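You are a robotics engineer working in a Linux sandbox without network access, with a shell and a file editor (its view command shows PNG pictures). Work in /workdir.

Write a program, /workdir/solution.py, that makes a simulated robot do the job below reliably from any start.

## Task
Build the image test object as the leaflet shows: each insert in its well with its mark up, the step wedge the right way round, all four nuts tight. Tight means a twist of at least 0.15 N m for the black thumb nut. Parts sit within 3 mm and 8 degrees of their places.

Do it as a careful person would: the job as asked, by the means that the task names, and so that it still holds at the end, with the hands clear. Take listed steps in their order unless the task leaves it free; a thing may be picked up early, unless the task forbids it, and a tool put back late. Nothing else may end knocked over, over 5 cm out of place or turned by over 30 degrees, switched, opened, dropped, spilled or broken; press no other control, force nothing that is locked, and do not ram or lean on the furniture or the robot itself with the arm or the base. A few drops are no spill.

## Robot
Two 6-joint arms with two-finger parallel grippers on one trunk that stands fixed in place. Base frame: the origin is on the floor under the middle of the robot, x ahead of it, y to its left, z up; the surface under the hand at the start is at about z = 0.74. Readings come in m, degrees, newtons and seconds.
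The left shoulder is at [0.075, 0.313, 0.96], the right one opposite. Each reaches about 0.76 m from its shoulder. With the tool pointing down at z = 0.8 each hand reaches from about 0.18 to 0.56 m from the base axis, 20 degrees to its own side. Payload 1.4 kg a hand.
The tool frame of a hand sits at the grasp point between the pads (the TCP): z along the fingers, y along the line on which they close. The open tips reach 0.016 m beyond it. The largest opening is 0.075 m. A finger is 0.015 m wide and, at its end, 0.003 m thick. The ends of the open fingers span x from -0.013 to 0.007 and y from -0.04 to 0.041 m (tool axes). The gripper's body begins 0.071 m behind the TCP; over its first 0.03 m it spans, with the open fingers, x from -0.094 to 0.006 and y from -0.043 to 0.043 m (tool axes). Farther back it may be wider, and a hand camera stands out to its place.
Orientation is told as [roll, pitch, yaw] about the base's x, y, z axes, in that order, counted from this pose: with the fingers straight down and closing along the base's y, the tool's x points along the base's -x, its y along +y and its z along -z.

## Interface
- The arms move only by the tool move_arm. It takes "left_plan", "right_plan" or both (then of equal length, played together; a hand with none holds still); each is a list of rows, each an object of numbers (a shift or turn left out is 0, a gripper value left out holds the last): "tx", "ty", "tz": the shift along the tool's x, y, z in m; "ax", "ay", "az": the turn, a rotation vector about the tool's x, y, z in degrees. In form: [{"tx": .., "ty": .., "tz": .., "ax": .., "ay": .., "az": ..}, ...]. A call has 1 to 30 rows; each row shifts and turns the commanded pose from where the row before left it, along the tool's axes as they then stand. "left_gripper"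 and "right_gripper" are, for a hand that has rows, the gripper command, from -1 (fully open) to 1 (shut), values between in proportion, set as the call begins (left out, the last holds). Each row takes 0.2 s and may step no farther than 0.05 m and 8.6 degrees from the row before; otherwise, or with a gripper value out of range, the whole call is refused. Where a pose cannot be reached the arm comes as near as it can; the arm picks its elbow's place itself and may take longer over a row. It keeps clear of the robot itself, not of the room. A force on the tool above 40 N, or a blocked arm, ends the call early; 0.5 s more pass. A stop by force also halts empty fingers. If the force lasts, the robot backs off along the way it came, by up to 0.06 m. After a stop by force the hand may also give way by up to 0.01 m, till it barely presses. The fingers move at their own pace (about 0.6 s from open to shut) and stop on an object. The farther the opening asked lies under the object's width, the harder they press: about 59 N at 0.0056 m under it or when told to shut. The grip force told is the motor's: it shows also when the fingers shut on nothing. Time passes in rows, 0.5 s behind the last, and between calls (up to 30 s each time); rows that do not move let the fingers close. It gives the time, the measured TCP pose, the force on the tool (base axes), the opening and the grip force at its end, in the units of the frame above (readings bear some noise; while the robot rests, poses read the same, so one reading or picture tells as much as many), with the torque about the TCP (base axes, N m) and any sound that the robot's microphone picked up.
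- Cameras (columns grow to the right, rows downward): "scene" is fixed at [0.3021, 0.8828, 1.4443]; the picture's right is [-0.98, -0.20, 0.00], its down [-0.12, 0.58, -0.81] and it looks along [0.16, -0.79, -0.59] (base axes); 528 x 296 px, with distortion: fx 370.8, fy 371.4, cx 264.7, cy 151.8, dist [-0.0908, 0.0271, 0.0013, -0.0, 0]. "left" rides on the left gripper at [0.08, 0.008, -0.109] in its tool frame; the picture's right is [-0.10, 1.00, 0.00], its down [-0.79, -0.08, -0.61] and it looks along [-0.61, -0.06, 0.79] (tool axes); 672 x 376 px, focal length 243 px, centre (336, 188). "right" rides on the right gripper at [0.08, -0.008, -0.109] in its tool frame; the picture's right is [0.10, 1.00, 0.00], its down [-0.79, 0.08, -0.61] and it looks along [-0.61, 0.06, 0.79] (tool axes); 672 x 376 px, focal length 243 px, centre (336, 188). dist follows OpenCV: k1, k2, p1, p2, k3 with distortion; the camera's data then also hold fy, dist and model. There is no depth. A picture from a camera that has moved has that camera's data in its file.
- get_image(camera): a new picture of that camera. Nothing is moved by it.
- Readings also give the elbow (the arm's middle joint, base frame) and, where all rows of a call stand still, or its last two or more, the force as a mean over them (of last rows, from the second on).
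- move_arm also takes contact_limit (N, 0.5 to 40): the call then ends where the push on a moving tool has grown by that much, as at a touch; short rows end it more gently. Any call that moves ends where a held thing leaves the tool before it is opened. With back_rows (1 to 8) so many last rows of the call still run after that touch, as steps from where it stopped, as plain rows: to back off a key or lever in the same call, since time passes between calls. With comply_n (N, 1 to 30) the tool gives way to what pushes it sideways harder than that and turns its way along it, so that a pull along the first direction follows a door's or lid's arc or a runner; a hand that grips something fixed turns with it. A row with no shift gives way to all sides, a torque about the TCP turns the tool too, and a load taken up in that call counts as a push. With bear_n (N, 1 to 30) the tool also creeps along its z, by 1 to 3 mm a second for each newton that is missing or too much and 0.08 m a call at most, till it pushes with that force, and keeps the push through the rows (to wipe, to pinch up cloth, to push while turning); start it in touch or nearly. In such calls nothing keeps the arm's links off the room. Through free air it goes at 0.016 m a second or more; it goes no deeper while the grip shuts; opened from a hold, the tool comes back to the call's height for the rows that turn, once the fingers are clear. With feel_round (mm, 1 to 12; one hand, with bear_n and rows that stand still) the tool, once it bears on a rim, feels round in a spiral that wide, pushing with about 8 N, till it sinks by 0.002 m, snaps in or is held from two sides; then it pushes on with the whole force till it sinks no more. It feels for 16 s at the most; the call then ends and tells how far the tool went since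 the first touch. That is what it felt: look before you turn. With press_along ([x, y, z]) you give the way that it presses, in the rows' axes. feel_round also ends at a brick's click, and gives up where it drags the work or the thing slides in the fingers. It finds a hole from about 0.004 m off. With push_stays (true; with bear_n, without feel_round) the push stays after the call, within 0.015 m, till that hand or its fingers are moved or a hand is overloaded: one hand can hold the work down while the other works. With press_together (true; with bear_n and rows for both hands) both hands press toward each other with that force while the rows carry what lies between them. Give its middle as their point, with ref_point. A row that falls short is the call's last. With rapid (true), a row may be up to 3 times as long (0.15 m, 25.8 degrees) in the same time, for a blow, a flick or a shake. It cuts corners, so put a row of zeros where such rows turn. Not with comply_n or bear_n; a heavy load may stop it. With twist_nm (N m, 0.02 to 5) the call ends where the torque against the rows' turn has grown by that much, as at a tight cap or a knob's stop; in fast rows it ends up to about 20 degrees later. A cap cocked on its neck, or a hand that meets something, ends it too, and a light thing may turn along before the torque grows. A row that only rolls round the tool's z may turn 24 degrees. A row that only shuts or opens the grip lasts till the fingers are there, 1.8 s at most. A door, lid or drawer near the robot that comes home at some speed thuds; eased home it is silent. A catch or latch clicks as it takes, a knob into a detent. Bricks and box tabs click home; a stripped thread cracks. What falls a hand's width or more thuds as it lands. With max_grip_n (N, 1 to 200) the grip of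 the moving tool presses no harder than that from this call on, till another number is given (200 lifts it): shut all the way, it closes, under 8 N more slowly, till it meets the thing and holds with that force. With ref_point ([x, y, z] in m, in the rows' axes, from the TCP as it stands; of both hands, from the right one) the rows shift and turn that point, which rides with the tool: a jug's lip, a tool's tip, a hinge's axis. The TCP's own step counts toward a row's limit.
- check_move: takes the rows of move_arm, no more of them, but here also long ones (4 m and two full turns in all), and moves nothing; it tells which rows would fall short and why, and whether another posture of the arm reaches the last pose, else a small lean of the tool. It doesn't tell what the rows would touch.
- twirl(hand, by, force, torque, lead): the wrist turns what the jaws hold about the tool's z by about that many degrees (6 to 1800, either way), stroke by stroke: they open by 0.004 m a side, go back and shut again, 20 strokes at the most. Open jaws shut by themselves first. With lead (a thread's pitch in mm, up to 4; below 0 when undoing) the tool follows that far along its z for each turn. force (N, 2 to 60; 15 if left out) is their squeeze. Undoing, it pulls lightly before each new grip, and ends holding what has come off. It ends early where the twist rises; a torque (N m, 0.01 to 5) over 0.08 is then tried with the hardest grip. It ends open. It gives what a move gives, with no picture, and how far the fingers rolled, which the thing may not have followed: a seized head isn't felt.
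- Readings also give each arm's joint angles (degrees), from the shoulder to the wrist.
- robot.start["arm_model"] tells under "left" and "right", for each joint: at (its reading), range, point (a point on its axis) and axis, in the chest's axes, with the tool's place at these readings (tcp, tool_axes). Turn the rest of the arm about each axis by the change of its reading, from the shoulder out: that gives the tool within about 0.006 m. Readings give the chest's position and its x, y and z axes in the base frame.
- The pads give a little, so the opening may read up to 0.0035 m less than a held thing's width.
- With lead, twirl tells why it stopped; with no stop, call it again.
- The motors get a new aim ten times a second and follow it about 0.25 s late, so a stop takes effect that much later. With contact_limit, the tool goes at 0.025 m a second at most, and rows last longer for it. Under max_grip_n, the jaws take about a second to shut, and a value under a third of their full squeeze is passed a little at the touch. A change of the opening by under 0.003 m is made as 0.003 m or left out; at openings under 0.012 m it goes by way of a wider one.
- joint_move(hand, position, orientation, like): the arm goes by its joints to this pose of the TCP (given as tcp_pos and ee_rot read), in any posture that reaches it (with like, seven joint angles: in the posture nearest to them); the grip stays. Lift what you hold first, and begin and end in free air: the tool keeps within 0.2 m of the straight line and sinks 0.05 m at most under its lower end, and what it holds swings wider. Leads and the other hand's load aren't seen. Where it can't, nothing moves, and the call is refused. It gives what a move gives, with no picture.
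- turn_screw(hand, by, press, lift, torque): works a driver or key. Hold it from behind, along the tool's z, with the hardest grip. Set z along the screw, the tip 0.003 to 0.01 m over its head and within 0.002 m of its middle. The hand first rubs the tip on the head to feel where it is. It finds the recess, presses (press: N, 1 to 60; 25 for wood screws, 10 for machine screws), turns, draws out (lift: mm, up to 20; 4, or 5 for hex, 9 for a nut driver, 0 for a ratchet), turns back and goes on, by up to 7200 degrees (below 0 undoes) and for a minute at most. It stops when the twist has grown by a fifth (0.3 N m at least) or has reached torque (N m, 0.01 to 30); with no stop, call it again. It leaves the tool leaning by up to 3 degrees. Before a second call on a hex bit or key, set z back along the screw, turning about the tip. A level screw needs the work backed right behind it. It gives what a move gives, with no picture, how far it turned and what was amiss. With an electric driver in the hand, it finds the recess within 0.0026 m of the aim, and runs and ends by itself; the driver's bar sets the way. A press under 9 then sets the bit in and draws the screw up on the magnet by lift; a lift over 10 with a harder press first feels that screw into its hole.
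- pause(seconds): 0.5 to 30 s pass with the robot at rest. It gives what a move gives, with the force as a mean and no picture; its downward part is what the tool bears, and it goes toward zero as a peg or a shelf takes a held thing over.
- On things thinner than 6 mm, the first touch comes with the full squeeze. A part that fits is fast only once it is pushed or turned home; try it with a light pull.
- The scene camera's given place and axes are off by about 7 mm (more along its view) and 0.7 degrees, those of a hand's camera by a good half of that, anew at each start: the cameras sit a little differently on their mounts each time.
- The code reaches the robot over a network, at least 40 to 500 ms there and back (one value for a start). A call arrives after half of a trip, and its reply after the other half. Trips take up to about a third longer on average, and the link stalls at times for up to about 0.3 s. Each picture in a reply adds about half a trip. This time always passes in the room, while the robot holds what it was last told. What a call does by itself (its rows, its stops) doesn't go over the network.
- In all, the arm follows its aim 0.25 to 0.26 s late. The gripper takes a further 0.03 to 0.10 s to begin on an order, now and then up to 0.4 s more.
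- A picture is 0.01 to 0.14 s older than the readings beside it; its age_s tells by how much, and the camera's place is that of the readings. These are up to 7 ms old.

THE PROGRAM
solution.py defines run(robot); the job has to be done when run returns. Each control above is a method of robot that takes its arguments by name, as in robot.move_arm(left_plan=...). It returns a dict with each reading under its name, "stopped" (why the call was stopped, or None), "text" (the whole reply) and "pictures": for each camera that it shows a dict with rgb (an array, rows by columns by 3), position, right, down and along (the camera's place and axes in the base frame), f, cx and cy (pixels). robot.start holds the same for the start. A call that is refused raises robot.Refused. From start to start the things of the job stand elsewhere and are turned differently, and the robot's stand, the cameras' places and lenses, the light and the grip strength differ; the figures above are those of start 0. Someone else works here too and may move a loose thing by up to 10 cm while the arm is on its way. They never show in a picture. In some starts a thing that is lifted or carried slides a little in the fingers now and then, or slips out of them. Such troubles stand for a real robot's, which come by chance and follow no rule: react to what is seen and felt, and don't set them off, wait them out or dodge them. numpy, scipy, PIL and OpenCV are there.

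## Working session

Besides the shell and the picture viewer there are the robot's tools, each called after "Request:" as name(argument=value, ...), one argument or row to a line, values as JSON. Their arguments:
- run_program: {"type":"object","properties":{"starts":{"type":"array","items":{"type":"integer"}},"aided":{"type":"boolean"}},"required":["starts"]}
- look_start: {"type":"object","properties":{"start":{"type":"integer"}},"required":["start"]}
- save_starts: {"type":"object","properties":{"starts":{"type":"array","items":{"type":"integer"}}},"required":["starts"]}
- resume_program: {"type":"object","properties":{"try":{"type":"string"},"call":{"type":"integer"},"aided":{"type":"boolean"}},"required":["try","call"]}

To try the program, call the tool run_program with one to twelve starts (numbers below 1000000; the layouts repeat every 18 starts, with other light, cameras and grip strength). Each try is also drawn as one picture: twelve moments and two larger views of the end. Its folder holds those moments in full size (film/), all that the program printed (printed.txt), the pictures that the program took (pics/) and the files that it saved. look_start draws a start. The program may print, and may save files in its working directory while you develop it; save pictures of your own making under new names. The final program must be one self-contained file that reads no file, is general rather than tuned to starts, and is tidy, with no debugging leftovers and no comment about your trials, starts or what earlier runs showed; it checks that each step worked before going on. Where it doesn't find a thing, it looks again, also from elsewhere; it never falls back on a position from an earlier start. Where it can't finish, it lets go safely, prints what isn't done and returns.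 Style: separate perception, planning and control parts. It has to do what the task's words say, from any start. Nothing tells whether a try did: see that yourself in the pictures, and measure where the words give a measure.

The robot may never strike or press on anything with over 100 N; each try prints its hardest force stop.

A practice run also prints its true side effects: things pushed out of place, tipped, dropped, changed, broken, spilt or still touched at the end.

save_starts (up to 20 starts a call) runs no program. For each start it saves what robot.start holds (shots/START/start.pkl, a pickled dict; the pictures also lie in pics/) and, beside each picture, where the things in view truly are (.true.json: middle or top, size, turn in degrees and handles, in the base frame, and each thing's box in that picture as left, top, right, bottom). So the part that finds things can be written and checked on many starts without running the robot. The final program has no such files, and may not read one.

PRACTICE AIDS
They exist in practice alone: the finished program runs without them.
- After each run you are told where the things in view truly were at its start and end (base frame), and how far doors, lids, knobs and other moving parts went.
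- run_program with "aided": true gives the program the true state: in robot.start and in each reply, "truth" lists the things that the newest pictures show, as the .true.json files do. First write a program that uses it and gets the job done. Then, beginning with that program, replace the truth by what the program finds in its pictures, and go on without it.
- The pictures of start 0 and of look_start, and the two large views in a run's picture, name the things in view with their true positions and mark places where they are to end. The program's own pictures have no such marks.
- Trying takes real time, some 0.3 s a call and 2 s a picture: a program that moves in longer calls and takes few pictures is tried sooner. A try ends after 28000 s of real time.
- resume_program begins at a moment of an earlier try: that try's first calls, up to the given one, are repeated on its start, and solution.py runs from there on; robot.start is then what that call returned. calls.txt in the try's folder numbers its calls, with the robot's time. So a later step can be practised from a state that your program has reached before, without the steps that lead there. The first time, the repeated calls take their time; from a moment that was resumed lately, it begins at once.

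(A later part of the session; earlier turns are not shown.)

```bash
cd /workdir; cat src/i_job.py
```

```text
from h_arm import *
# ----------------------------------------------------------------------------
# Control: the job
# ----------------------------------------------------------------------------

TOUR = [(75, 0.19, 0), (25, 0.15, 0), (10, 0.16, 35), (-25, 0.2, 0), (-75, 0.17, 0)]
SURVEY = [(0.3, 0.1, 0.27, 0), (0.3, 0.33, 0.25, 0), (0.48, 0.27, 0.22, 55), (0.6, 0.37, 0.2, 0),
          (0.6, 0.17, 0.2, 0), (0.48, 0.27, 0.22, -55)]
OVER_STUDS = STUD_HEIGHT + 0.008
CLEAR_HEIGHT = PLATE_TOP + 0.07
NUT_GRIP, NUT_OPENING, TIGHT = 25, NUT.width + 0.016, 0.24


class Job:
    """Builds the test object.

    toured holds where the plate lay when each arm was last calibrated, and berth where it was last brought.
    """

    def __init__(self, robot):
        self.arms = {arm.model: arm for arm in (Arm(robot, "right"), Arm(robot, "left"))}
        self.bench, self.toured, self.berth, self.done, self.active = Bench(), {}, None, [], None

    # Looking around

    def park(self, arm):
        if np.abs(arm.joints - PARK).max() > 5:
            arm.travel(PARK, self.bench.blocks())

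    def use(self, arm):
        """Gets the other arm out of the way, and this one calibrated where the plate now lies."""
        for other in self.arms.values():
            if other is not arm:
                self.park(other)
        self.active = arm
        if plate_shift(self.toured[arm], self.bench.plate) > 0.06:
            self.tour(arm)
        return arm

    def look_at(self, arm, target, height, swing, tilt=0):
        """A view of target; None if the arm cannot give one."""
        blocks = self.bench.blocks()
        joints = viewpoint(arm.model, blocks, target, height, swing, tilt)
        if joints is None:
            return None
        with contextlib.suppress(OutOfReach):
            arm.travel(joints, blocks, None if arm.held else OPEN)
        return arm.find_held(arm.look()) if arm.held else arm.look()

    def tour(self, arm):
        """Calibrates an arm by views of the plate from several sides, and returns these.

        The other arm's tour tells where the plate lies, unless it has moved since.
        """
        bench, model = self.bench, arm.model
        anchor = next((plate for other, plate in self.toured.items()
                       if other is not arm and plate_shift(plate, bench.plate) < 0.06), None)
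        for _ in range(3):
            sightings, views = [], []
            for swing, height, tilt in TOUR:
                view = self.look_at(arm, bench.plate[:3, 3], height, swing, tilt)
                fit = view and bench.track_plate(view)
                if fit:
                    sightings.append((arm.joints, inverse(view.camera) @ fit.pose, fit.deviation))
                    bench.plate = model.calibrate(sightings, anchor)
                    views.append(view)
            if len(views) > 2 and model.misfit < 1.6:
                break
            anchor = None
        else:
            raise Setback(f"the {arm.hand} arm could not be calibrated")
        for view, (joints, _, _) in zip(views, sightings):
            view.camera = model.camera(joints)
        model.known += [(sighting, bench.plate) for sighting in sightings]
        self.toured[arm] = bench.plate
        return views

    def survey(self, arm):
        views = [self.look_at(arm, np.array([x, arm.model.side * y, TABLE]), height, swing)
                 for x, y, height, swing in SURVEY]
        return list(filter(None, views))

    def get_bearings(self):
        bench, views = self.bench, []
        for arm, other in itertools.permutations(self.arms.values()):
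            self.park(other)
            self.active = arm
            for swing in (30, -10, 60):
                arm.travel(viewpoint(arm.model, bench.blocks(), WORK_CENTRE, 0.27, swing), bench.blocks())
                if arm.tune_camera() and bench.track_plate(arm.look(), 0.2):
                    break
            else:
                raise Setback("the pink plate was not found")
            views += self.tour(arm) + self.survey(arm)
        for view in views:
            bench.ground.add(view)
        bench.ground.clear(bench.plate)
        bench.observe(views)
        for kind in KINDS:
            self.search(kind, next((part.pose[:3, 3] for part in bench.likeliest(kind)), WORK_CENTRE))

    def find_plate(self, arm):
        """Finds the plate from where the hand is, or else from elsewhere; tells whether it lies as it did."""
        bench, before, joints = self.bench, self.bench.plate, arm.joints
        if not bench.track_plate(arm.find_held(arm.look()) if arm.held else arm.look()):
            views = (self.look_at(arm, before[:3, 3], 0.22, swing) for swing in (0, 50, -50))
            if not any(view and bench.track_plate(view) for view in views):
                raise Setback("the pink plate was lost from sight")
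        still = plate_shift(before, bench.plate) < 0.012
        if still and arm.joints is not joints:
            arm.travel(joints, bench.blocks())
        return still

    def approach(self, arm, goal, width=None):
        """Goes to the tool pose that goal gives over the plate, and follows the plate if it has moved."""
        for _ in range(3):
            arm.travel(goal(), self.bench.blocks(), width)
            if self.find_plate(arm):
                return
        raise Setback("the pink plate does not lie still")

    # The plate

    def bring_plate(self):
        """Slides the plate to where the arms reach all its open seats, unless it still lies there."""
        if self.berth is not None and plate_shift(self.berth, self.bench.plate) < 0.025:
            return
        for _ in range(5):
            places = plate_route(self.bench, self.arms)
            choice = places and choose_haul(self.bench, self.arms, places)
            if not choice:
                break
            self.haul(self.use(self.arms[choice[0]]), *choice[1:])
        self.berth = self.bench.plate

    def haul(self, arm, handle, hold, plates):
        """Takes the plate by a handle and slides it. By a web, the hand also bears some of its weight."""
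        bench, opening, planned = self.bench, handle.width + 0.017, self.bench.plate
        self.approach(arm, lambda: shifted(bench.plate @ hold, UP * (OVER_STUDS + WELL_DEPTH)), opening)
        arm.slide(shifted(bench.plate @ hold, UP * (handle.height - handle.grip + 0.008)), free=True)
        if not self.find_plate(arm) or plate_shift(planned, bench.plate) > 0.02:
            raise Setback("the pink plate has moved")
        start = bench.plate @ hold
        arm.slide(shifted(start, UP * (handle.height - handle.grip + 0.006)), start, pace=0.005)
        arm.close(40)
        if not arm.holds(handle):
            raise Setback(f"the fingers missed the {handle.name}")
        tools = [shifted(plate @ hold, UP * (bench.plate[2, 3] - PLATE_TOP)) for plate in plates]
        steps = np.diff([tool[:3, 3] for tool in [start] + tools], axis=0)
        pushes = 2.5 * steps / np.maximum(np.linalg.norm(steps, axis=1, keepdims=True), 0.003)
        try:
            arm.trace(tools, push=pushes + 3.5 * UP * (handle is WEB), relax=False)
        finally:
            arm.release(opening)
            bench.plate = levelled(arm.tool @ inverse(hold), PLATE_TOP)
            arm.rise(0.06)
            self.find_plate(arm)

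    # Taking and putting

    def plan(self, parts, seat):
        """The first of some parts that can be taken, and how: the arm, the opening, the grasp, and
        where to set the part down if it cannot go straight to its seat."""
        for room, part in itertools.product((TAKING, TAKING / 2), parts):
            choice = (choose_righting(self.bench, self.arms, part, room) if part.fallen
                      else choose_grasp(self.bench, self.arms, part, seat, room))
            if choice:
                return part, self.arms[choice[0]], part.kind.width + room, *choice[1:]
        for part in parts:
            part.doubt()
        raise Setback(f"no {seat.kind.name} can be reached" if parts else f"no {seat.kind.name} was found")

    def take(self, seat):
        """Picks up a part for a seat. Returns the arm, and where to set the part down if it must be."""
        bench, kind = self.bench, seat.kind
        parts = sorted(bench.likeliest(kind), key=lambda part: apart(part.pose, bench.plate))
        for _ in range(4):
            part, arm, opening, grasp, spot = self.plan(parts, seat)
            planned, over = part.pose, UP * headroom(kind, part.pose, part.pose @ grasp)
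            self.use(arm).travel(shifted(planned @ grasp, over + 0.012 * UP), bench.blocks(), opening)
            if not bench.confirm(arm.look(), part) and part.doubts < 2:
                part.doubt()
                raise Setback(f"the {kind.name} is not where it was")
            if apart(part.pose, planned) < 0.013 and np.linalg.norm(difference(part.pose, planned)[3:]) < 10:
                break
        else:
            raise Setback(f"the {kind.name} does not lie still")
        tool = part.pose @ grasp
        arm.slide(shifted(tool, over + 0.008 * UP), tool, pace=0.008, free=True)
        if arm.tool[2, 3] > tool[2, 3] + 0.003:
            arm.slide(shifted(tool, -0.001 * UP), pace=0.003, width=kind.width + LEAVING)
        arm.close()
        if not arm.holds(kind):
            part.doubt()
            raise Setback(f"the fingers missed the {kind.name}")
        arm.held, arm.grip = part, inverse(arm.tool) @ part.pose
        arm.grip[1, 3] = -arm.grip[1, 2] * (kind.grip + 0.005 - kind.height / 2)
        bench.parts.remove(part)
        return arm, spot

    def let_go(self, arm):
        """Opens the fingers a little and lifts them clear of the part, which it returns."""
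        part, kind, frame = arm.held, arm.held.kind, arm.tool @ arm.grip
        part.pose, part.views, part.seat = kind.settled(frame), [], None
        arm.release(kind.width + LEAVING)
        arm.rise(headroom(kind, frame, arm.tool) + 0.018)
        return part

    def set_down(self, arm, spot):
        """Sets the held part on the table."""
        arm.travel(shifted(spot @ inverse(arm.grip), UP * 0.015), self.bench.blocks())
        arm.slide(shifted(spot @ inverse(arm.grip), -0.003 * UP), pace=0.006)
        self.bench.parts.append(self.let_go(arm))

    def seated_tool(self, arm, seat):
        """The tool's pose with the held part home in a seat."""
        bench, kind = self.bench, seat.kind
        frame = bench.plate @ seat.frame
        if kind is NUT:
            spin = stroke(arm.model, frame, bench.blocks())[1] - bearing(inverse(arm.grip)[:3, 1]) + 90
        else:
            spin = choose_spin(arm.model, kind, arm.grip, frame, bench.blocks())
        if spin is None:
            raise Setback(f"the {kind.name} cannot be put in as it is held")
        return lambda rise=0.0: shifted(spun(bench.plate @ seat.frame, spin) @ inverse(arm.grip), rise * UP)

    def put(self, arm, seat):
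        """Lowers the held part into its seat."""
        kind, tool = seat.kind, self.seated_tool(arm, seat)
        high = max(OVER_STUDS - seat.frame[2, 3] + kind.height / 2, seat.depth + 0.009)
        for attempt in range(4 if kind is NUT else 3):
            self.approach(arm, lambda: tool(high))
            arm.slide(tool(seat.depth + 0.007), tool(seat.depth + 0.004), free=True)
            arm.press([tool(seat.depth + rise / 1000) for rise in (2.5, 1, -0.5, -1.5, -2, -2, -2, -2)],
                      np.array([0, 0, 0, 1, 4, 7, 10, 11]) / 1000)
            if self.screw(arm, seat, tool, attempt > 0) if kind is NUT else self.sink(arm, seat, tool):
                return
        raise Setback(f"the {kind.name} did not go in")

    def sink(self, arm, seat, tool):
        """Feels round where the part may bear on a rim, and takes it home once it is in; tells whether it is."""
        def rise():
            return arm.tool[2, 3] - tool()[2, 3]

        def feel_round():
            arm.press([shifted(tool(rise()), 0.006 * share * heading(1440 * share))
                       for share in np.linspace(0, 1, 30)], 0.008)

        if rise() > seat.depth - 0.005 or seat.kind is WEDGE:
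            feel_round()
        if rise() > seat.depth - 0.004:
            return False
        if rise() > 0.001:
            arm.slide(shifted(arm.tool, -UP * (rise() + 0.004)), pace=0.008)
        if rise() > 0.003:
            feel_round()
        return rise() < 0.004 and apart(arm.tool, tool()) < 0.007

    def screw(self, arm, seat, tool, seek):
        """Gives the nut a first turn, with seek after feeling round for the stud; tells whether the thread holds it."""
        frame = self.bench.plate @ seat.frame
        _, first, last = stroke(arm.model, frame, self.bench.blocks())
        down = tool(arm.tool[2, 3] - tool()[2, 3])
        if seek:
            arm.press([shifted(down, 0.004 * math.sin(math.pi * share) * heading(1080 * share))
                       for share in np.linspace(0, 1, 20)], 0.01)
        arm.press(rolls(down, frame, last - first), 0.011, rapid=True)
        before = arm.tool
        arm.slide(shifted(before, 0.012 * UP), pace=0.006)
        threaded = arm.tool[2, 3] - before[2, 3] < 0.0043 + 0.001 * arm.load
        if threaded:
            arm.slide(before)
        return threaded

    def inspect(self, arm, seat):
        """Makes sure that a seat's part is home, if need be by looking from elsewhere too.

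        A part that is not there, or sits badly and is no nut, leaves the seat open again.
        """
        bench, seen, lodgings = self.bench, False, []
        for swing in (None, 40, -40):
            view = arm.look() if swing is None else self.look_at(arm, (bench.plate @ seat.frame)[:3, 3], 0.15, swing)
            if view and bench.track_plate(view):
                seen, lodging = True, bench.lodging(view, seat)
                lodgings += [] if lodging is None else [lodging]
                if lodgings and np.mean([seat.flaw(lodging) for lodging in lodgings]) < 1:
                    return
        if seen and not (lodgings and seat.kind is NUT):
            bench.filled.remove(seat)
            bench.parts += [Part(seat.kind, bench.plate @ seat.frame @ lodging, 1.0, seat) for lodging in lodgings[:1]]
            seat.play *= 1.5
        raise Setback(f"the {seat.kind.name} is not home in its seat")

    # The nuts

    @contextlib.contextmanager
    def at_nut(self, arm, seat, share):
        """Has the open fingers around the nut on a stud, so far through a stroke, and lifts them off afterwards.

        Gives the tool's pose, the nut's frame and the angle of a stroke.
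        """
        bench = self.bench
        _, first, last = stroke(arm.model, bench.plate @ seat.frame, bench.blocks())
        grasp = seat.frame @ grasp_pose(NUT, first + share * (last - first), 0)
        self.approach(arm, lambda: shifted(bench.plate @ grasp, 0.028 * UP), NUT_OPENING)
        arm.slide(shifted(bench.plate @ grasp, 0.024 * UP), bench.plate @ grasp, free=True)
        yield bench.plate @ grasp, bench.plate @ seat.frame, last - first
        arm.release(NUT_OPENING)
        arm.rise(0.03)

    def run_down(self, arm, seat):
        """Turns the nut on a stud in quick strokes till it resists."""
        with self.at_nut(arm, seat, 0) as (tool, frame, angle), contextlib.suppress(Setback):
            onward = rolls(tool, frame, angle)
            for _ in range(16):
                arm.close(NUT_GRIP)
                if not arm.holds(NUT) or arm.twist(onward, 0.004, TIGHT, rapid=True):
                    break
                arm.trace([arm.tool] + rolls(onward[-1], frame, -angle), width=NUT_OPENING, rapid=True, relax=False)

    def pull_tight(self, arm, seat):
        """Turns the nut on a stud slowly, with the hardest grip, till it stands the twist."""
        with self.at_nut(arm, seat, 0.5) as (_, frame, _):
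            arm.close(200)
            tight = arm.twist([rolls(arm.tool, frame, -0.75 * step)[-1] for step in range(1, 29)], 0.0, TIGHT)
            if not (tight and arm.holds(NUT)):
                raise Setback("the nut is not tight yet")

    def tighten(self, seat):
        """Tightens the nut on a stud, with the arm at work unless the other does it much more easily."""
        frame, blocks = self.bench.plate @ seat.frame, self.bench.blocks()
        arm = self.use(self.arms[min(self.arms, key=lambda model: stroke(model, frame, blocks)[0]
                                     - (model is self.active.model))])
        self.run_down(arm, seat)
        self.inspect(arm, seat)
        self.pull_tight(arm, seat)

    # Setbacks

    def close_ups(self, point):
        arm = min(self.arms.values(), key=lambda arm: arm.model.distance(point))
        return [(arm, point * (1, 1, 0) + UP * TABLE, 0.19, swing) for swing in (0, 60, -60)]

    def search(self, kind, near):
        """Looks for parts of a kind till none is missing: around a point, then all over the table,
        and more closely at whatever it has only glimpsed."""
        bench, examined = self.bench, []
        stops = self.close_ups(near) + [
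            (self.arms[model], np.array([x, model.side * y, TABLE]), height - 0.03, swing + 20)
            for model in sorted(self.arms, key=lambda model: model.distance(near)) for x, y, height, swing in SURVEY]
        while stops and len(bench.likeliest(kind)) < bench.missing(kind):
            arm, *stop = stops.pop(0)
            view = self.look_at(self.use(arm), *stop)
            if view:
                bench.track_plate(view)
                bench.observe([view], fallen=True)
            for part in bench.parts:
                if part.kind is kind and view in part.views and part not in examined + bench.likeliest(kind):
                    examined.append(part)
                    stops[:0] = self.close_ups(part.pose[:3, 3])[:2]

    def free_hand(self, arm):
        """Sets down what the fingers still hold, and lifts them clear."""
        bench = self.bench
        if arm.held and arm.holds(arm.held.kind):
            kind = arm.held.kind
            frame = kind.settled(arm.tool @ arm.grip)
            hands = [(arm.model, 180 - lean_of(arm.tool))]
            for spot, spin in itertools.product(itertools.islice(free_spots(bench, kind, hands, [frame[:3, 3]]), 8),
                                                (0, 45, -45, 90, -90)):
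                goal = kind.resting(spun(spot, spin) @ pose(rotation=frame[:3, :3]), TABLE)
                if effort(arm.model, goal @ inverse(arm.grip), kind.width + LEAVING, bench.blocks()) < math.inf:
                    return self.set_down(arm, goal)
            raise Setback(f"there is no room to set the {kind.name} down")
        arm.release(np.clip(arm.width + LEAVING, 0.02, OPEN))
        if arm.tool[2, 3] < CLEAR_HEIGHT - 0.005:
            arm.rise(CLEAR_HEIGHT - arm.tool[2, 3])

    def recover(self, seat):
        """Frees the hand after a setback and looks for a part that is lost, first in its seat."""
        bench, arm, kind = self.bench, self.active, seat.kind
        tool = arm.tool
        self.free_hand(arm)
        if len(bench.likeliest(kind)) < bench.missing(kind) and apart(tool, bench.plate @ seat.frame) < 0.08:
            if seat not in bench.filled:
                bench.filled.append(seat)
                with contextlib.suppress(Setback):
                    self.inspect(arm, seat)
        self.search(kind, tool[:3, 3])

    # The steps

    def fill(self, seat):
        """Brings a part into a seat, or else to where it can be taken for that."""
        if not self.bench.likeliest(seat.kind):
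            self.search(seat.kind, WORK_CENTRE)
        arm, spot = self.take(seat)
        if spot is None:
            self.put(arm, seat)
            self.let_go(arm)
            self.bench.filled.append(seat)
        else:
            self.set_down(arm, spot)

    def finish(self, seat):
        if seat.kind is NUT:
            self.tighten(seat)
        else:
            self.inspect(self.active, seat)
        self.done.append(seat)

    def complete(self, seat):
        """Works on a seat till it is done, and recovers from setbacks."""
        troubled = False
        for _ in range(16):
            try:
                if troubled:
                    self.recover(seat)
                troubled = False
                self.bring_plate()
                if seat not in self.bench.filled:
                    self.fill(seat)
                if seat in self.bench.filled:
                    self.finish(seat)
                    return
            except Setback as setback:
                print(f"Trying again: {setback}.")
                troubled = True
        raise Setback(f"the {seat.kind.name} could not be put in")

    def withdraw(self):
        """Lets go safely and takes both hands away."""
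        for step, arm in itertools.product((self.free_hand, self.park), self.arms.values()):
            with contextlib.suppress(Setback):
                step(arm)

    def steps(self):
        return [self.get_bearings] + [functools.partial(self.complete, seat) for seat in self.bench.seats]


def run(robot):
    job = Job(robot)
    try:
        for step in job.steps():
            step()
    except Setback as setback:
        print(f"Giving up: {setback}.")
    finally:
        job.withdraw()
    left = [seat.kind.name for seat in job.bench.seats if seat not in job.done]
    print(f"Not done: {', '.join(left)}." if left else "The test object is built and its nuts are tight.")
```

```bash
cd /workdir; cat src/g_plan.py
```

```text
from f_model import *
# ----------------------------------------------------------------------------
# Planning: clearance, paths and viewpoints
# ----------------------------------------------------------------------------

LOW_THINGS = (0, 0, 0, 1, 1, 0, TABLE + 0.035)


@functools.lru_cache(maxsize=None)
def hand_points(width):
    return np.vstack([filled(solid) for solid in hand_solids(width) + [CAMERA_BOX]])


def clearance(points, blocks, enough=0.03):
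    """The least gap between points and blocks. Passing over a block counts 4 mm more."""
    low, high = points.min(0), points.max(0)
    size = (np.hypot(blocks[:, 3], blocks[:, 4]) + blocks[:, 5] + enough)[:, None]
    near = ((blocks[:, :2] > low[:2] - size) & (blocks[:, :2] < high[:2] + size)).all(1)
    least = enough
    for x, y, yaw, half_x, half_y, rounding, top in blocks[near & (blocks[:, 6] > low[2] - enough)]:
        lower = points[points[:, 2] < top + least]
        east, north, (cosine, sine, _) = lower[:, 0] - x, lower[:, 1] - y, heading(yaw)
        beside = np.hypot(np.maximum(np.abs(east * cosine + north * sine) - half_x, 0),
                          np.maximum(np.abs(north * cosine - east * sine) - half_y, 0)) - rounding
        least = np.maximum(beside, lower[:, 2] - top + 0.004).min(initial=least)
    return least


def eased(steps):
    """Shares of a way that is that many full steps long, slow at both ends."""
    count = max(1, math.ceil(steps) + 1)
    sizes = np.minimum(1, np.minimum((np.arange(count) + 1) / 2, (count - np.arange(count) - 0.3) / 2))
    while steps / sizes.sum() > 1:
        sizes = np.insert(sizes, len(sizes) // 2, 1)
    return np.cumsum(sizes) / sizes.sum()


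def follow(model, start, tools):
    """The joint path through some tool poses; None if one is out of reach."""
    path = [start]
    for tool in tools:
        path.append(model.solve(tool, path[-1], elbow=15.5, margin=0.5))
        if path[-1] is None:
            return None
    return path[1:]


def line(model, start, goal, pace=0.015):
    """A straight path from some joints to a tool pose, in steps of at most pace."""
    tool = model.tool(start)
    way = difference(goal, tool)
    steps = max(np.linalg.norm(way[:3]) / pace, np.linalg.norm(way[3:]) / 6)
    return follow(model, start, [nudged(tool, way * share) for share in eased(steps)])


def rolls(tool, frame, angle):
    """Tool poses that turn about a frame's z, in quick rows."""
    return [spun(frame, angle * share) @ inverse(frame) @ tool for share in eased(abs(angle) / 22)]


def sweep(model, start, goal):
    """A smooth joint path that does not sag below the line between its ends."""
    tools = [model.tool(start + (goal - start) * share) for share in np.linspace(0, 1, 7)]
    steps = np.array([difference(after, before) for before, after in zip(tools, tools[1:])])
    length = np.maximum(np.linalg.norm(steps[:, :3], axis=1) / 0.036, np.linalg.norm(steps[:, 3:], axis=1) / 7)
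    path = []
    for share in eased(6 * length.max()):
        joints = start + (goal - start) * share
        tool = model.tool(joints)
        sag = tools[0][2, 3] + share * (tools[-1][2, 3] - tools[0][2, 3]) - tool[2, 3]
        raised = model.solve(shifted(tool, sag * UP), joints) if sag > 0.002 else None
        path.append(joints if raised is None else raised)
    return path


def lift(model, start, level, pace=0.025):
    """A path that raises the tool to a level, and draws it in where the arm would not reach that high."""
    tool, path, drawn = model.tool(start), [start], 0.0
    rise, inward = level - tool[2, 3], -heading(model.azimuth(tool[:3, 3]))
    for share in eased(rise / pace) if rise > 0.002 else []:
        while not (step := follow(model, path[-1], [shifted(tool, share * rise * UP + drawn * inward)])):
            drawn += 0.004
            if drawn > share * rise:
                return None
        path += step
    return path


def route(model, start, goal, points, blocks):
    """A path up, across and down that keeps some points of the tool frame well clear of the blocks."""
    lowest = min(model.tool(joints)[2, 3] for joints in (start, goal))
    blocks, options = np.vstack([blocks, LOW_THINGS]), []
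    for rise in (0, 0.015, 0.03, 0.045, 0.06, 0.08, 0.1, 0.12, 0.15):
        up, down = (lift(model, joints, lowest + rise) for joints in (start, goal))
        if up is None or down is None:
            break
        across = sweep(model, up[-1], down[-1])
        gap = min(clearance(apply(model.tool(joints), points), blocks) for joints in up[-1:] + across)
        options.append((gap - 0.05 * rise if gap > 0 else rise - 1, up[1:] + across + down[-2::-1]))
        if gap > 0.018:
            break
    return max(options, key=lambda option: option[0])[1]


def viewpoint(model, blocks, target, height, swing, least_tilt=0):
    """Joints from which the camera, that high above target, sees it clear of the fingers."""
    for rise, tilt in itertools.product((0, 0.03, 0.06), range(least_tilt, 45, 5)):
        tool = tool_pose((0, 0, 0), model.azimuth(target) + model.side * swing, tilt)
        ray = tool[:3, :3] @ (-0.3, 0, 0.95)
        tool = shifted(tool, target - ray * (height + rise) / -ray[2] - tool[:3, :3] @ model.mount[:3, 3])
        joints = model.solve(tool, elbow=32)
        if joints is not None and clearance(apply(tool, hand_points(OPEN)), blocks) > 0.025:
            return joints
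    return None


# ----------------------------------------------------------------------------
# Planning: how to take a part and where to put it
# ----------------------------------------------------------------------------

YAWS, TILTS = np.arange(0, 360, 18), np.arange(-40, 50, 10)
TAKING, LEAVING = 0.018, 0.007
FINGER_TIPS = box((-0.005, 0.006), (0,), (0.016,))
TIP_FROM, TIP_TO = -28, 42
RELAY_EFFORT, DETOUR_EFFORT = 4.0, 25.0


def grasp_pose(kind, yaw, tilt):
    """The tool's pose in the frame of a standing part."""
    tool = tool_pose((0, 0, 0), yaw, tilt)
    pad, tips = apply(tool, (0, 0, 0.011)), apply(tool, FINGER_TIPS)
    return shifted(tool, (-pad[0], kind.balance - pad[1], kind.grip - kind.height / 2 - tips[:, 2].min()))


def headroom(kind, frame, tool):
    """How far the tool must rise for its finger tips to be level with the top of a part."""
    return apply(frame, kind.corners)[:, 2].max() - apply(tool, FINGER_TIPS)[:, 2].min()


def effort(model, tool, width, blocks):
    """How awkward a tool pose is, by a straight elbow, a wrist near its end and things close by."""
    joints = model.solve(tool, elbow=24, margin=3) if model.distance(tool[:3, 3]) < 0.7 else None
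    if joints is None or model.solve(shifted(tool, 0.04 * UP), joints, elbow=19, margin=2.5) is None:
        return math.inf
    points = apply(tool, hand_points(round(width, 3)))
    gap = min(clearance(points, blocks, 0.008), clearance(points, TRUNK, 0.04) - 0.019)
    if gap < 0.001:
        return math.inf
    elbow = joints[2] + min(0, model.bend(joints)[2])
    return (max(0, 52 - elbow) / 14) ** 2 + (joints[5] / 110) ** 4 + ((0.008 - gap) / 0.004) ** 2


def efforts(model, kind, frame, room, blocks, least_tilt, yaws):
    """The efforts of holding a part at frame, by tilt and by yaw. Fingers that point backward are a last resort."""
    table = np.full((len(TILTS), len(YAWS)), math.inf)
    for row, column in np.argwhere(np.outer(TILTS >= least_tilt, yaws)):
        table[row, column] = effort(model, frame @ grasp_pose(kind, YAWS[column], TILTS[row]), kind.width + room, blocks)
    return table + ((TILTS / 28) ** 2 + 5 * (TILTS < 0))[:, None]


def spins(kind):
    return range(0, 360, kind.symmetry or YAWS[1])


def stroke(model, frame, blocks):
    """The effort of turning a nut at frame clockwise, and the hand's first and last yaw in that frame."""
    yaws = model.azimuth(frame[:3, 3]) - yaw_of(frame) + np.arange(108, -109, -12)
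    gains = [1 - effort(model, frame @ grasp_pose(NUT, yaw, 0), NUT.width + 0.01, blocks) / 6 for yaw in yaws]
    gain, first, last = max((sum(gains[first:last + 1]), first, last)
                            for first, last in itertools.combinations(range(len(yaws)), 2))
    return 8 * (1 - gain / len(yaws)) if gain > 3 else math.inf, yaws[first], yaws[last]


def seat_efforts(model, bench, seat):
    """The efforts of seating a part, by the tilt and the yaw with which it was taken."""
    kind, frame, blocks = seat.kind, levelled(bench.plate, PLATE_TOP) @ seat.frame, bench.blocks()
    if kind is NUT:
        return np.where(TILTS == 0, stroke(model, frame, blocks)[0], math.inf)[:, None] + np.zeros(len(YAWS))
    table = 1.5 * np.maximum(*(efforts(model, kind, shifted(frame, rise * UP), LEAVING, blocks, 0, kind.takes(YAWS))
                               for rise in (0, seat.depth)))
    return np.min([np.roll(table, -spin // YAWS[1], 1) for spin in spins(kind)], 0)


def free_spots(bench, kind, hands, near, but=None):
    """Bare spots of the table, well apart: first those near some points, handy for (arm, tilt) pairs and
    far from tall things."""
    spots = bench.ground.grid[::4, ::4].reshape(-1, 3)
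    spots = spots[(bench.ground.room(spots) > kind.span + 0.018) & (spots[:, 0] > 0.25)]
    costs = sum(np.linalg.norm(spots - point, axis=1) for point in near) / 0.1
    for model, tilt in hands:
        costs += (np.maximum(0, np.abs(model.distance(spots) - 0.35 - 0.004 * tilt) - 0.06) / 0.03) ** 2
        costs += (np.maximum(0, 0.29 + 0.002 * tilt - spots[:, 0]) / 0.03) ** 2
    heaps = np.array([heap[:2] for heap in bench.ground.heaps() if heap[6] > TABLE + 0.08] or [(0, 0)])
    costs += (np.maximum(0, 0.17 - cdist(spots[:, :2], heaps).min(1)) / 0.025) ** 2
    blocks, given = bench.things(but), []
    for spot in spots[np.argsort(costs)]:
        if (all(np.linalg.norm(spot - other) > 0.05 for other in given)
                and clearance(spot[None] - 0.1 * UP, blocks, 0.2) > kind.span + 0.03):
            given.append(spot)
            yield pose(spot + UP * kind.height / 2)


def choose_grasp(bench, models, part, seat, room):
    """The arm and the grasp with which to take a part, and the pose at which to set it down and
    take it anew, if it does not go straight to its seat. None if there is no way."""
    kind, blocks = part.kind, bench.blocks(part)
    takes = {model: efforts(model, kind, part.pose, room, blocks, TILTS[0], kind.takes(YAWS)) for model in models}
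    leaves = {model: seat_efforts(model, bench, seat) for model in models}
    options = [(takes[model] + leaves[model], model, None) for model in models]
    for giver, taker in itertools.product(models, repeat=2):
        least = takes[giver].min() + min(leaves[taker].min(), DETOUR_EFFORT) + RELAY_EFFORT
        hands = [(model, TILTS[table.min(1).argmin()]) for model, table in ((giver, takes[giver]), (taker, leaves[taker]))]
        for spot in itertools.islice(free_spots(bench, kind, hands, (part.pose[:3, 3], bench.plate[:3, 3]), part), 5):
            if least + 1 >= min(option[0].min() for option in options):
                break
            tables = {model: efforts(model, kind, spot, TAKING, blocks, min(0, hands[0][1]), YAWS >= 0)
                      for model in {giver, taker}}
            for shift, yaw in enumerate(YAWS):
                there = {model: np.roll(table, -shift, 1) for model, table in tables.items()}
                onward = min((there[taker] + leaves[taker]).min(), DETOUR_EFFORT) + RELAY_EFFORT
                options.append((takes[giver] + there[giver] + onward, giver, spun(spot, yaw)))
    table, model, spot = min(options, key=lambda option: option[0].min())
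    row, column = np.unravel_index(table.argmin(), table.shape)
    return (model, grasp_pose(kind, YAWS[column], TILTS[row]), spot) if table.min() < math.inf else None


def fallen_grasps(kind, frame, tilts, either_way):
    """Tool poses that take a fallen part, with its top end ahead of the camera unless either way will do."""
    height = np.ptp(apply(frame, kind.corners)[:, 2])
    body = Kind(kind.name, kind.width, height, max(0.003, height / 2 - 0.007))
    yaws = YAWS if lean_of(frame) > 135 else [bearing(frame[:3, 2]), bearing(-frame[:3, 2])][:1 + either_way]
    return [flat_pose(*frame[:3, 3], yaw) @ grasp_pose(body, 0, tilt) for yaw in yaws for tilt in tilts]


def choose_righting(bench, models, part, room):
    """As choose_grasp, for a fallen part: the hand tips it by nearly a quarter turn toward upright,
    or else lays it where it can do so next."""
    kind, blocks, options = part.kind, bench.blocks(part), []
    tip = lean_of(part.pose) - 90 * (lean_of(part.pose) > 100)

    def easiest(model, frame, tilts, either_way, room):
        tools = fallen_grasps(kind, frame, tilts, either_way)
        return sorted(((effort(model, tool, kind.width + room, blocks), inverse(frame) @ tool) for tool in tools),
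                      key=lambda option: option[0])[:4]

    for model in models:
        tippings = easiest(model, part.pose, [TIP_FROM], kind.reversible, room)
        shiftings = easiest(model, part.pose, TILTS, True, room)
        spots = itertools.islice(free_spots(bench, kind, [(model, -10)], [part.pose[:3, 3]], part), 8)
        for spot, swing in itertools.product(spots, range(-60, 61, 30)):
            yaw = model.azimuth(spot[:3, 3]) + swing
            lying = lying_pose(spot[:3, 3], yaw) if lean_of(part.pose) < 135 else overturned(spun(spot, yaw))
            lying, tipped = kind.resting(lying, TABLE), tool_pose(spot[:3, 3], yaw, min(TIP_FROM + tip, TIP_TO))
            later = easiest(model, lying, [TIP_FROM], False, TAKING)[0][0] + DETOUR_EFFORT
            moves = [(cost, grasp, kind.resting(tipped @ pose(rotation=grasp[:3, :3].T), TABLE))
                     for cost, grasp in tippings]
            moves += [(cost + later, grasp, lying) for cost, grasp in shiftings]
            options += [(cost + effort(model, goal @ grasp, kind.width + LEAVING, blocks), model, grasp, goal)
                        for cost, grasp, goal in moves if cost < math.inf]
    best = min(options, key=lambda option: option[0], default=[math.inf])
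    return best[1:] if best[0] < math.inf else None


def choose_spin(model, kind, grip, frame, blocks):
    """The turn about its axis with which a held part is put at frame most easily; None if none will do."""
    cost, spin = min((effort(model, spun(frame, spin) @ inverse(grip), kind.width + LEAVING, blocks), spin)
                     for spin in spins(kind))
    return spin if cost < math.inf else None


# ----------------------------------------------------------------------------
# Planning: bringing the plate within reach
# ----------------------------------------------------------------------------

WEB = Kind("web between two wells", 0.015, WELL_DEPTH, 0.0025)
LEDGE = Kind("ledge beside the slot", PLATE_HALF[0] - SLOT[0] - SLOT_HALF[0], WELL_DEPTH, 0.0025)
PLATE_RIM = np.vstack([rectangle_edges((0, 0, 0), *PLATE_HALF, ANY, 0.016)[:, :2], PLATE_CORNERS[:, :2]])


def handles(bench):
    """What the plate can be slid by, as far as it is built: a kind, and frames in the plate's own."""
    for seat in reversed(bench.filled):
        if seat.kind in (COVER, WEDGE):
            return seat.kind, [seat.frame] + [spun(seat.frame, yaw) for yaw in (45, 90, 135) if seat.kind is COVER]
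    if bench.filled:
        return LEDGE, [pose((PLATE_HALF[0] - LEDGE.width / 2, 0, -WELL_DEPTH / 2))]
    return WEB, [flat_pose(x, y, -WELL_DEPTH / 2, yaw)
                 for x, y, yaw in ((0.003, 0, 0), (-0.016, 0.019, 90), (-0.016, -0.019, 90))]


def carried(places, points):
    """Points of the plate's frame for rows of x, y and yaw."""
    turned = np.exp(1j * np.radians(places[..., 2:])) * (points @ (1, 1j))
    return np.stack([turned.real, turned.imag], -1) + places[..., None, :2]


def place_efforts(bench, models, places):
    """How awkward the seats still to be worked on are with the plate at each of these places."""
    total = np.zeros(len(places))
    for seat in bench.filled[-1:] + bench.open_seats():
        points = carried(places, seat.frame[None, :2, 3])[:, 0]
        sources = np.array([part.pose[:3, 3] for part in bench.likeliest(seat.kind)] or [WORK_CENTRE])
        supplier = min(models, key=lambda model: model.distance(sources).mean())
        handy, scale = (0.42, 0.018) if seat.kind is NUT else (0.47, 0.04)
        total += np.min([(np.maximum(0, model.distance(points) - handy) / scale) ** 2
                         + RELAY_EFFORT * (model is not supplier) for model in models], 0)
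        total += (np.maximum(0, 0.275 - points[:, 0]) / 0.018) ** 2
    return total


def plate_route(bench, models):
    """Places (x, y, yaw) over which to slide the plate: out to a free spot, round, and to its goal."""
    start = np.r_[bench.plate[:2, 3], yaw_of(bench.plate)]
    xs, ys = np.arange(0.28, 0.5, 0.01), np.arange(-0.16, 0.17, 0.01)
    goals = box(xs, ys, start[2] + np.arange(-100, 101, 10))
    gaps = bench.room(carried(goals, PLATE_RIM)).min(1)
    costs = (place_efforts(bench, models, goals) + np.abs(goals[:, 2] - start[2]) / 90
             + (np.maximum(0, 0.016 - gaps) / 0.004) ** 2)
    if place_efforts(bench, models, start[None])[0] < costs.min() + (10 if bench.filled else 3):
        return []
    options = []
    for index in np.argsort(costs)[:200:5]:
        turning = box(xs, ys)
        corners = [np.broadcast_to(start, (len(turning), 3)), np.insert(turning, 2, start[2], 1),
                   np.insert(turning, 2, goals[index, 2], 1), np.broadcast_to(goals[index], (len(turning), 3))]
        ways = np.hstack([np.linspace(first, last, 12, axis=1) for first, last in zip(corners, corners[1:])])
        gaps = bench.room(carried(ways, PLATE_RIM)).min(2)
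        totals = (costs[index] + ((np.maximum(0, 0.016 - gaps) / 0.005) ** 2).mean(1) * 4
                  + np.linalg.norm(np.diff(ways[..., :2], axis=1), axis=2).sum(1) / 0.1)
        options.append((totals.min(), [corner[totals.argmin()] for corner in corners]))
    corners = min(options, key=lambda option: option[0])[1]
    return [first + (last - first) * share for first, last in zip(corners, corners[1:]) if np.any(first != last)
            for share in eased(np.linalg.norm((last - first) / (0.012, 0.012, 5)))]


def choose_haul(bench, models, places):
    """The arm, the handle and the hold (in the plate's frame) that slide the plate over the most of these places."""
    plates = [levelled(bench.plate, PLATE_TOP)] + [flat_pose(x, y, PLATE_TOP, yaw) for x, y, yaw in places]
    blocks, (kind, frames), options = bench.blocks(bench.plate), handles(bench), []
    for model, frame, yaw, tilt in itertools.product(models, frames, (90, 270), (-15, 0, 10, 20, 27)):
        hold = frame @ grasp_pose(kind, yaw, tilt)
        costs = list(itertools.takewhile(math.isfinite, (effort(model, plate @ hold, kind.width + 0.005, blocks)
                                                         for plate in plates)))
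        if len(costs) > 1:
            cost = costs[0] + (tilt / 15) ** 2 + 100 * math.hypot(*frame[:2, 3]) + 20 * (1 - len(costs) / len(plates))
            options.append((cost, model, kind, hold, plates[1:len(costs)]))
    return min(options, key=lambda option: option[0])[1:] if options else None
```

```bash
cd /workdir; cat src/e_bench.py
```

```text
from d_parts import *
# ----------------------------------------------------------------------------
# Perception: the leaflet's seats, and what is known of the bench
# ----------------------------------------------------------------------------

TRUNK = np.array([(0, 0, 0, 0.165, 0.5, 0, 0.865)] + [(0.075, y, 0, 0, 0, 0.07, 1.05) for y in (0.313, -0.313)])
COVER_TOP = SPACER.height + COVER.sheet


class Seat:
    """A part's place on the plate. depth is how far the part goes down from where it first touches,
    sunk how much of it is then hidden in a hollow, and play how far its mark may be turned."""

    def __init__(self, kind, place, foot, depth, hollow=False):
        self.kind, self.depth, self.sunk = kind, depth, depth + 0.001 if hollow else -0.001
        self.frame, self.play = pose((*place, foot + kind.height / 2)), 5.5

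    def flaw(self, lodging):
        """How far a pose, from that of the seat, is from home. Up to 1 will do."""
        yaw = wrap(yaw_of(lodging), self.kind.symmetry) if self.kind.symmetry else 0
        return max(lodging[2, 3] / (0.004 if self.kind is SPACER else 0.0025), abs(yaw) / self.play)


def leaflet():
    """The seats in the order of the leaflet's steps."""
    wells = {BLUE: [(-1, 1), (0, 0), (1, -1)], YELLOW: [(0, 1), (1, 0), (-1, -1)], GREEN: [(1, 1), (-1, 0), (0, -1)]}
    return ([Seat(kind, WELLS[well], -WELL_DEPTH, WELL_DEPTH, True) for kind in wells for well in wells[kind]]
            + [Seat(WEDGE, SLOT, -WELL_DEPTH, WELL_DEPTH, True)]
            + [Seat(SPACER, stud, 0, STUD_HEIGHT) for stud in STUDS]
            + [Seat(COVER, (0, 0), SPACER.height, STUD_HEIGHT - SPACER.height)]
            + [Seat(NUT, stud, COVER_TOP, STUD_HEIGHT - COVER_TOP) for stud in STUDS]
            + [Seat(PLUG, (0, 0), COVER_TOP, COVER.height - COVER.sheet, True)])


class Part:
    """A loose part as it is remembered. It has a seat only while it sits badly in one."""

    def __init__(self, kind, frame, evidence=0.0, seat=None):
        self.kind, self.pose, self.evidence, self.seat = kind, frame, evidence, seat
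        self.range, self.views, self.doubts = math.inf, [], 0

    def update(self, sighting):
        """Takes the pose of the nearest or newest sighting, after all views have judged its rivals."""
        self.evidence += sighting.colour * sighting.quality * (1.5 * sighting.quality - 0.5)
        if sighting.range < max(1.15 * self.range, 0.2):
            self.pose, self.range = self.kind.turned_like(sighting.pose, self.pose), sighting.range
            self.views.insert(0, sighting.view)
        else:
            self.views.append(sighting.view)
        trials = [[Sighting(view, self.kind, rival, [0.003, 0.003, 0.001, 0.3, 0.3, 3]) for view in self.views[:8]]
                  for rival in self.kind.rivals(self.pose)]
        if trials:
            self.pose = max(trials, key=lambda trial: sum(entry.score for entry in trial))[0].pose

    @property
    def fallen(self):
        return lean_of(self.pose) > 45

    def doubt(self):
        """With each doubt it takes more sightings for the part to count again."""
        self.doubts += 1
        self.evidence, self.range, self.views = -0.3 * self.doubts, math.inf, []


class Ground:
    """A map of the table that counts the views which show each cell, as green table, and as grey tray."""

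    CELL, ORIGIN, SIZE = 0.004, np.array([0.16, -0.64]), (320, 150)

    def __init__(self):
        self.grid = np.dstack([np.indices(self.SIZE)[::-1].transpose(1, 2, 0) * self.CELL + self.ORIGIN,
                               np.full(self.SIZE, TABLE)])
        self.seen, self.green, self.grey = np.zeros((3, *self.SIZE), int)

    @property
    def bare(self):
        return 2 * self.green > self.grey

    def add(self, view):
        colours = cv2.GaussianBlur(view.from_above(self.grid), (3, 3), 0.5)
        near = np.linalg.norm(self.grid - view.eye, axis=2) < 0.45
        self.seen += near & np.isfinite(colours).all(2)
        self.green += near & (likeness(colours, TABLE_HUE, 0.045) > 0.5)
        self.grey += near & (likeness(colours, GREY_HUE, 0.06) > 0.5)

    def clear(self, plate):
        """Takes the table under the plate, and just around it, as bare."""
        under = (np.abs(apply(inverse(plate), self.grid)[..., :2]) < PLATE_HALF + 0.012).all(2)
        self.green[under], self.grey[under] = 1, 0

    def depth_in(self, area):
        """How far each cell lies within an area, specks aside."""
        area = cv2.medianBlur(np.uint8(area), 3)
        return cv2.distanceTransform(area, cv2.DIST_L2, 5) * self.CELL

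    def room(self, points, taken=False):
        """The distance from each point to the end of the bare table, less the cells taken; below 0 beyond it."""
        free = self.bare > taken
        field = self.depth_in(free) - self.depth_in(~free)
        cells = np.clip(np.round((points[..., :2] - self.ORIGIN) / self.CELL).astype(int), 0,
                        np.array(self.SIZE[::-1]) - 1)
        return field[cells[..., 1], cells[..., 0]]

    def heaps(self):
        """Blocks for whatever lies about that is not of the job, taken to rise steeply from its edge."""
        inside = self.depth_in((self.seen > 0) & (self.green + self.grey == 0))[::5, ::5]
        return [(x, y, 0, 0, 0, 0.014, TABLE + min(0.02 + 2 * depth, 0.11))
                for (x, y, _), depth in zip(self.grid[::5, ::5][inside > 0.015], inside[inside > 0.015])]


class Bench:
    """The plate, the seats that are filled, the loose parts and the ground."""

    PLATE_BOX = box(*np.outer(PLATE_HALF, (-1, 1)), (TABLE - PLATE_TOP, STUD_HEIGHT))

    def __init__(self):
        self.plate, self.seats, self.filled, self.parts, self.ground = None, leaflet(), [], [], Ground()

    def blocks(self, but=None):
        """All that stands in the hand's way, but one loose part or the plate."""
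        return np.vstack([TRUNK, (0, 0, 0, 1, 1, 0, TABLE), self.things(but)])

    def things(self, but):
        """The blocks of what lies on the table."""
        rows = self.ground.heaps()
        for part in self.loose_parts():
            rows += part.kind.blocks(part.pose) if part is not but else []
        if self.plate is not None and but is not self.plate:
            plate = levelled(self.plate, PLATE_TOP)
            rows.append((*plate[:2, 3], yaw_of(plate), *PLATE_HALF, 0, PLATE_TOP))
            rows += [(*apply(plate, (*stud, 0))[:2], 0, 0, 0, STUD_RADIUS, PLATE_TOP + STUD_HEIGHT) for stud in STUDS]
            rows += [block for seat in self.filled for block in seat.kind.blocks(plate @ seat.frame)]
        return np.reshape(rows, (-1, 7))

    def room(self, points):
        """The distance from each point to the end of the bare table or to a loose part."""
        grid = self.ground.grid[..., :2]
        return self.ground.room(points, sum(np.linalg.norm(grid - part.pose[:2, 3], axis=2) < part.kind.span
                                            for part in self.loose_parts() if part.kind is not COVER))

    def track_plate(self, view, distance=0.12):
        """Finds the plate in a view, near where it lay if it is still there; returns the fit or None."""
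        fit, spread = None, [0.006] * 3 + [1.0] * 3
        if self.plate is not None:
            fit = fit_plate(view, self.filled, [levelled(self.plate, PLATE_TOP)], spread, 50)
        if fit is None or fit.quality < 0.7:
            if self.filled:
                guesses = guesses_by_edges(view, self.filled, self.plate, distance)
            else:
                guesses = guesses_by_colour(view, WORK_CENTRE if self.plate is None else self.plate[:3, 3], distance)
                spread = [0.02] * 3 + [5] * 3
            fits = filter(None, [fit, fit_plate(view, self.filled, guesses, spread, 90)])
            fit = max(fits, key=lambda fit: fit.support, default=None)
        if fit:
            self.plate = fit.pose
        return fit

    def on_plate(self, frame):
        return (np.abs(apply(inverse(self.plate), frame[:3, 3])[:2]) < PLATE_HALF).all()

    def on_stud(self, frame):
        return np.linalg.norm(apply(inverse(self.plate), frame[:3, 3])[:2] - STUDS, axis=1).min() < 0.01

    def sightings(self, view, kind, centre, distance, fallen):
        """The parts of a kind that show around centre. If they may have fallen, then also on the plate."""
        found = [entry for entry in detect(view, kind, centre, distance, fallen) if not self.on_plate(entry.pose)]
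        if fallen:
            deck = PLATE_TOP + (STUD_HEIGHT if kind is COVER else 0 if self.missing(COVER) else COVER_TOP)
            found += [entry for entry in detect(view, kind, self.plate[:3, 3], 0.125, fallen, deck)
                      if self.on_plate(entry.pose) and not (kind is NUT and self.on_stud(entry.pose))]
        rays = [unit(entry.pose[:3, 3] - view.eye) for entry in found]
        return [entry for entry, ray in zip(found, rays)
                if not any(other.score > entry.score and np.linalg.norm(ray - its) * entry.range < kind.span
                           for other, its in zip(found, rays))]

    def observe(self, views, fallen=False):
        """Remembers the parts that show in some views.

        Kinds that are plain to see come first and then count as hiding the views, so that their
        white or dark spots are not taken for other parts.
        """
        solids = [apply(self.plate, self.PLATE_BOX)]
        if fallen:
            solids = [apply(self.plate @ seat.frame, seat.kind.corners) for seat in self.filled
                      if seat.kind is not COVER]
        for kind in KINDS:
            views = [view.without(solids, 1) for view in views]
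            for view in views if self.missing(kind) else []:
                for sighting in self.sightings(view, kind, view.on_level(view.centre * (1, 0.6), TABLE), 0.2, fallen):
                    if sighting.range < 0.38 and 0.17 < sighting.pose[0, 3] < 0.7:
                        self.remember(sighting)
            solids = [apply(part.pose, kind.corners) for part in self.likeliest(kind)]
            for part in self.parts:
                if part.kind is kind and part.evidence > 0.3 and part not in self.likeliest(kind):
                    part.doubt()

    def remember(self, sighting):
        """Adds a sighting to what is known. Only a close look overrules how a well-known part lies."""
        kind = sighting.kind
        part = next((part for part in self.parts
                     if part.kind is kind and apart(part.pose, sighting.pose) < kind.span + 0.008), None)
        if part is None:
            part = Part(kind, sighting.pose)
            self.parts.append(part)
        if part.evidence < 1 or abs(lean_of(part.pose) - lean_of(sighting.pose)) < 25:
            part.update(sighting)

    def confirm(self, view, part):
        """Looks for a part close to where it is remembered; tells whether it is there."""
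        if part.seat and self.track_plate(view) and (lodging := self.lodging(view, part.seat)) is not None:
            part.pose = self.plate @ part.seat.frame @ lodging
            return True
        spread, kind, guess = [0.006, 0.006, 0.001, 0.3, 0.3, 5], part.kind, part.pose
        if abs(wrap(lean_of(guess), 90)) > 4:
            spread = [0.006, 0.006, 0.004, 6, 6, 6]
        elif not self.on_plate(guess):
            guess = kind.resting(guess, floor_height(view, guess[:3, 3]))
        guesses = [shifted(guess, shift) for shift in np.vstack([np.zeros(3), 0.005 * spokes(6), 0.011 * spokes(12)])]
        best = best_sighting(view, kind, guesses, spread)
        if not best.good or best.quality < 0.75:
            guesses = [other.pose for other in self.sightings(view, kind, guess[:3, 3], 0.05, True)
                       if apart(other.pose, guess) < 0.025 and other.score > 1.25 * best.score * best.good]
            best = best_sighting(view, kind, guesses + [best.pose], spread)
        if best.good:
            part.update(best)
        return best.good

    def lodging(self, view, seat):
        """The pose of its part from that of a seat; None if no such part shows there."""
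        frame, kind = self.plate @ seat.frame, seat.kind
        solids = [apply(self.plate @ other.frame, other.kind.corners) for other in self.filled
                  if other.frame[2, 3] > seat.frame[2, 3] - 0.008 and other.kind is not COVER
                  and apart(self.plate @ other.frame, view.camera) < apart(frame, view.camera) - 0.01]
        if kind is SPACER:
            solids.append(apply(frame, box((-0.003, 0.003), (-0.003, 0.003), (0.009, 0.022))))
        best = best_sighting(view.without(solids, 1), kind, [frame @ way for way in kind.lodgings(seat.depth)],
                             [0.0005, 0.0005, 0.004, 0.5, 0.5, 1], above=seat.sunk - kind.height / 2)
        found = inverse(frame) @ best.pose
        return found if best.quality > 0.45 and best.colour > 0.5 and found[2, 3] > -0.0035 - kind.neck else None

    def open_seats(self):
        return [seat for seat in self.seats if seat not in self.filled]

    def missing(self, kind):
        return sum(seat.kind is kind for seat in self.open_seats())

    def loose_parts(self):
        return [part for kind in KINDS for part in self.likeliest(kind)]

    def likeliest(self, kind):
        """The remembered parts of a kind, no more than there can be."""
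        parts = [part for part in self.parts if part.kind is kind and part.evidence > 0.3]
        return sorted(parts, key=lambda part: -part.evidence)[:self.missing(kind)]
```

```bash
cd /workdir; cat r; cat tmp/g13.py; ls runs/040_start8 | head -40
```

```text
#!/bin/sh
cd /workdir; python3 -c "import sys; sys.path[:0]=['/workdir','/workdir/src']; sys.argv=sys.argv[1:]; exec(open('tmp/'+sys.argv[0]+'.py').read())" "$@"
from dl import *
import multiprocessing as mp, collections, devlog, g_plan, i_job
i_job.choose_grasp=g_plan.choose_grasp; i_job.choose_righting=g_plan.choose_righting
cv2.setNumThreads(1)
def work(f):
    job=devlog.restore(f,None); k=int(f[-6:-4]); b=job.bench; seat=b.seats[k-1]; rng=np.random.default_rng(abs(hash(f))%10000); out=[]
    def go(tag,parts):
        t=time.time()
        try: p,arm,o,g,spot=job.plan(parts,seat); r='direct' if spot is None else 'relay'
        except Setback: r='NONE'
        out.append((tag,seat.kind.name.split()[-1],r,time.time()-t,parts[0].pose[:3,3]*100))
    if not b.likeliest(seat.kind): return []
    p=b.likeliest(seat.kind)[0]; go('asis',b.likeliest(seat.kind))
    kind=seat.kind
    for tag in ('moved','lying','over')[:1+isinstance(kind,Round)*(2-kind.reversible)]:
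        while True:
            c=np.array([rng.uniform(.21,.66),rng.uniform(-.45,.45),.75])
            if clearance(c[None]-.1*UP,b.things(p),.2)>kind.span+.012: break
        f0=flat_pose(*c,rng.uniform(0,360)); p.evidence=5
        p.pose=kind.resting(f0 if tag=='moved' else lying_pose(c,rng.uniform(0,360)) if tag=='lying' else overturned(f0),TABLE if b.ground.room(c)>0 else TRAY_FLOOR)
        go(tag,[p])
    return out
F=[f for f in sorted(glob.glob('runs/%s*/ck*.pkl'%sys.argv[1])) if not f.endswith('21.pkl')]
with mp.Pool(2) as p: R=sum(p.map(work,F,1),[])
C=collections.Counter(r[:3] for r in R)
for tag in ('asis','moved','lying','over'): print(tag,*['%s-%s %d,'%(*k[1:],n) for k,n in sorted(C.items()) if k[0]==tag],'t %.1f'%np.mean([r[3] for r in R if r[0]==tag]))
print(*['%s %s %s;'%(r[0],r[1],np.round(r[4][:2])) for r in R if r[2]=='NONE'])
calls.txt
ck01.pkl
ck02.pkl
ck03.pkl
ck04.pkl
ck05.pkl
ck06.pkl
ck07.pkl
ck08.pkl
ck09.pkl
ck10.pkl
ck11.pkl
ck12.pkl
ck13.pkl
ck14.pkl
ck15.pkl
dev.txt
film
film.png
log.pkl
pics
printed.txt
solution.py
views00.pkl
views01.pkl
views02.pkl
```

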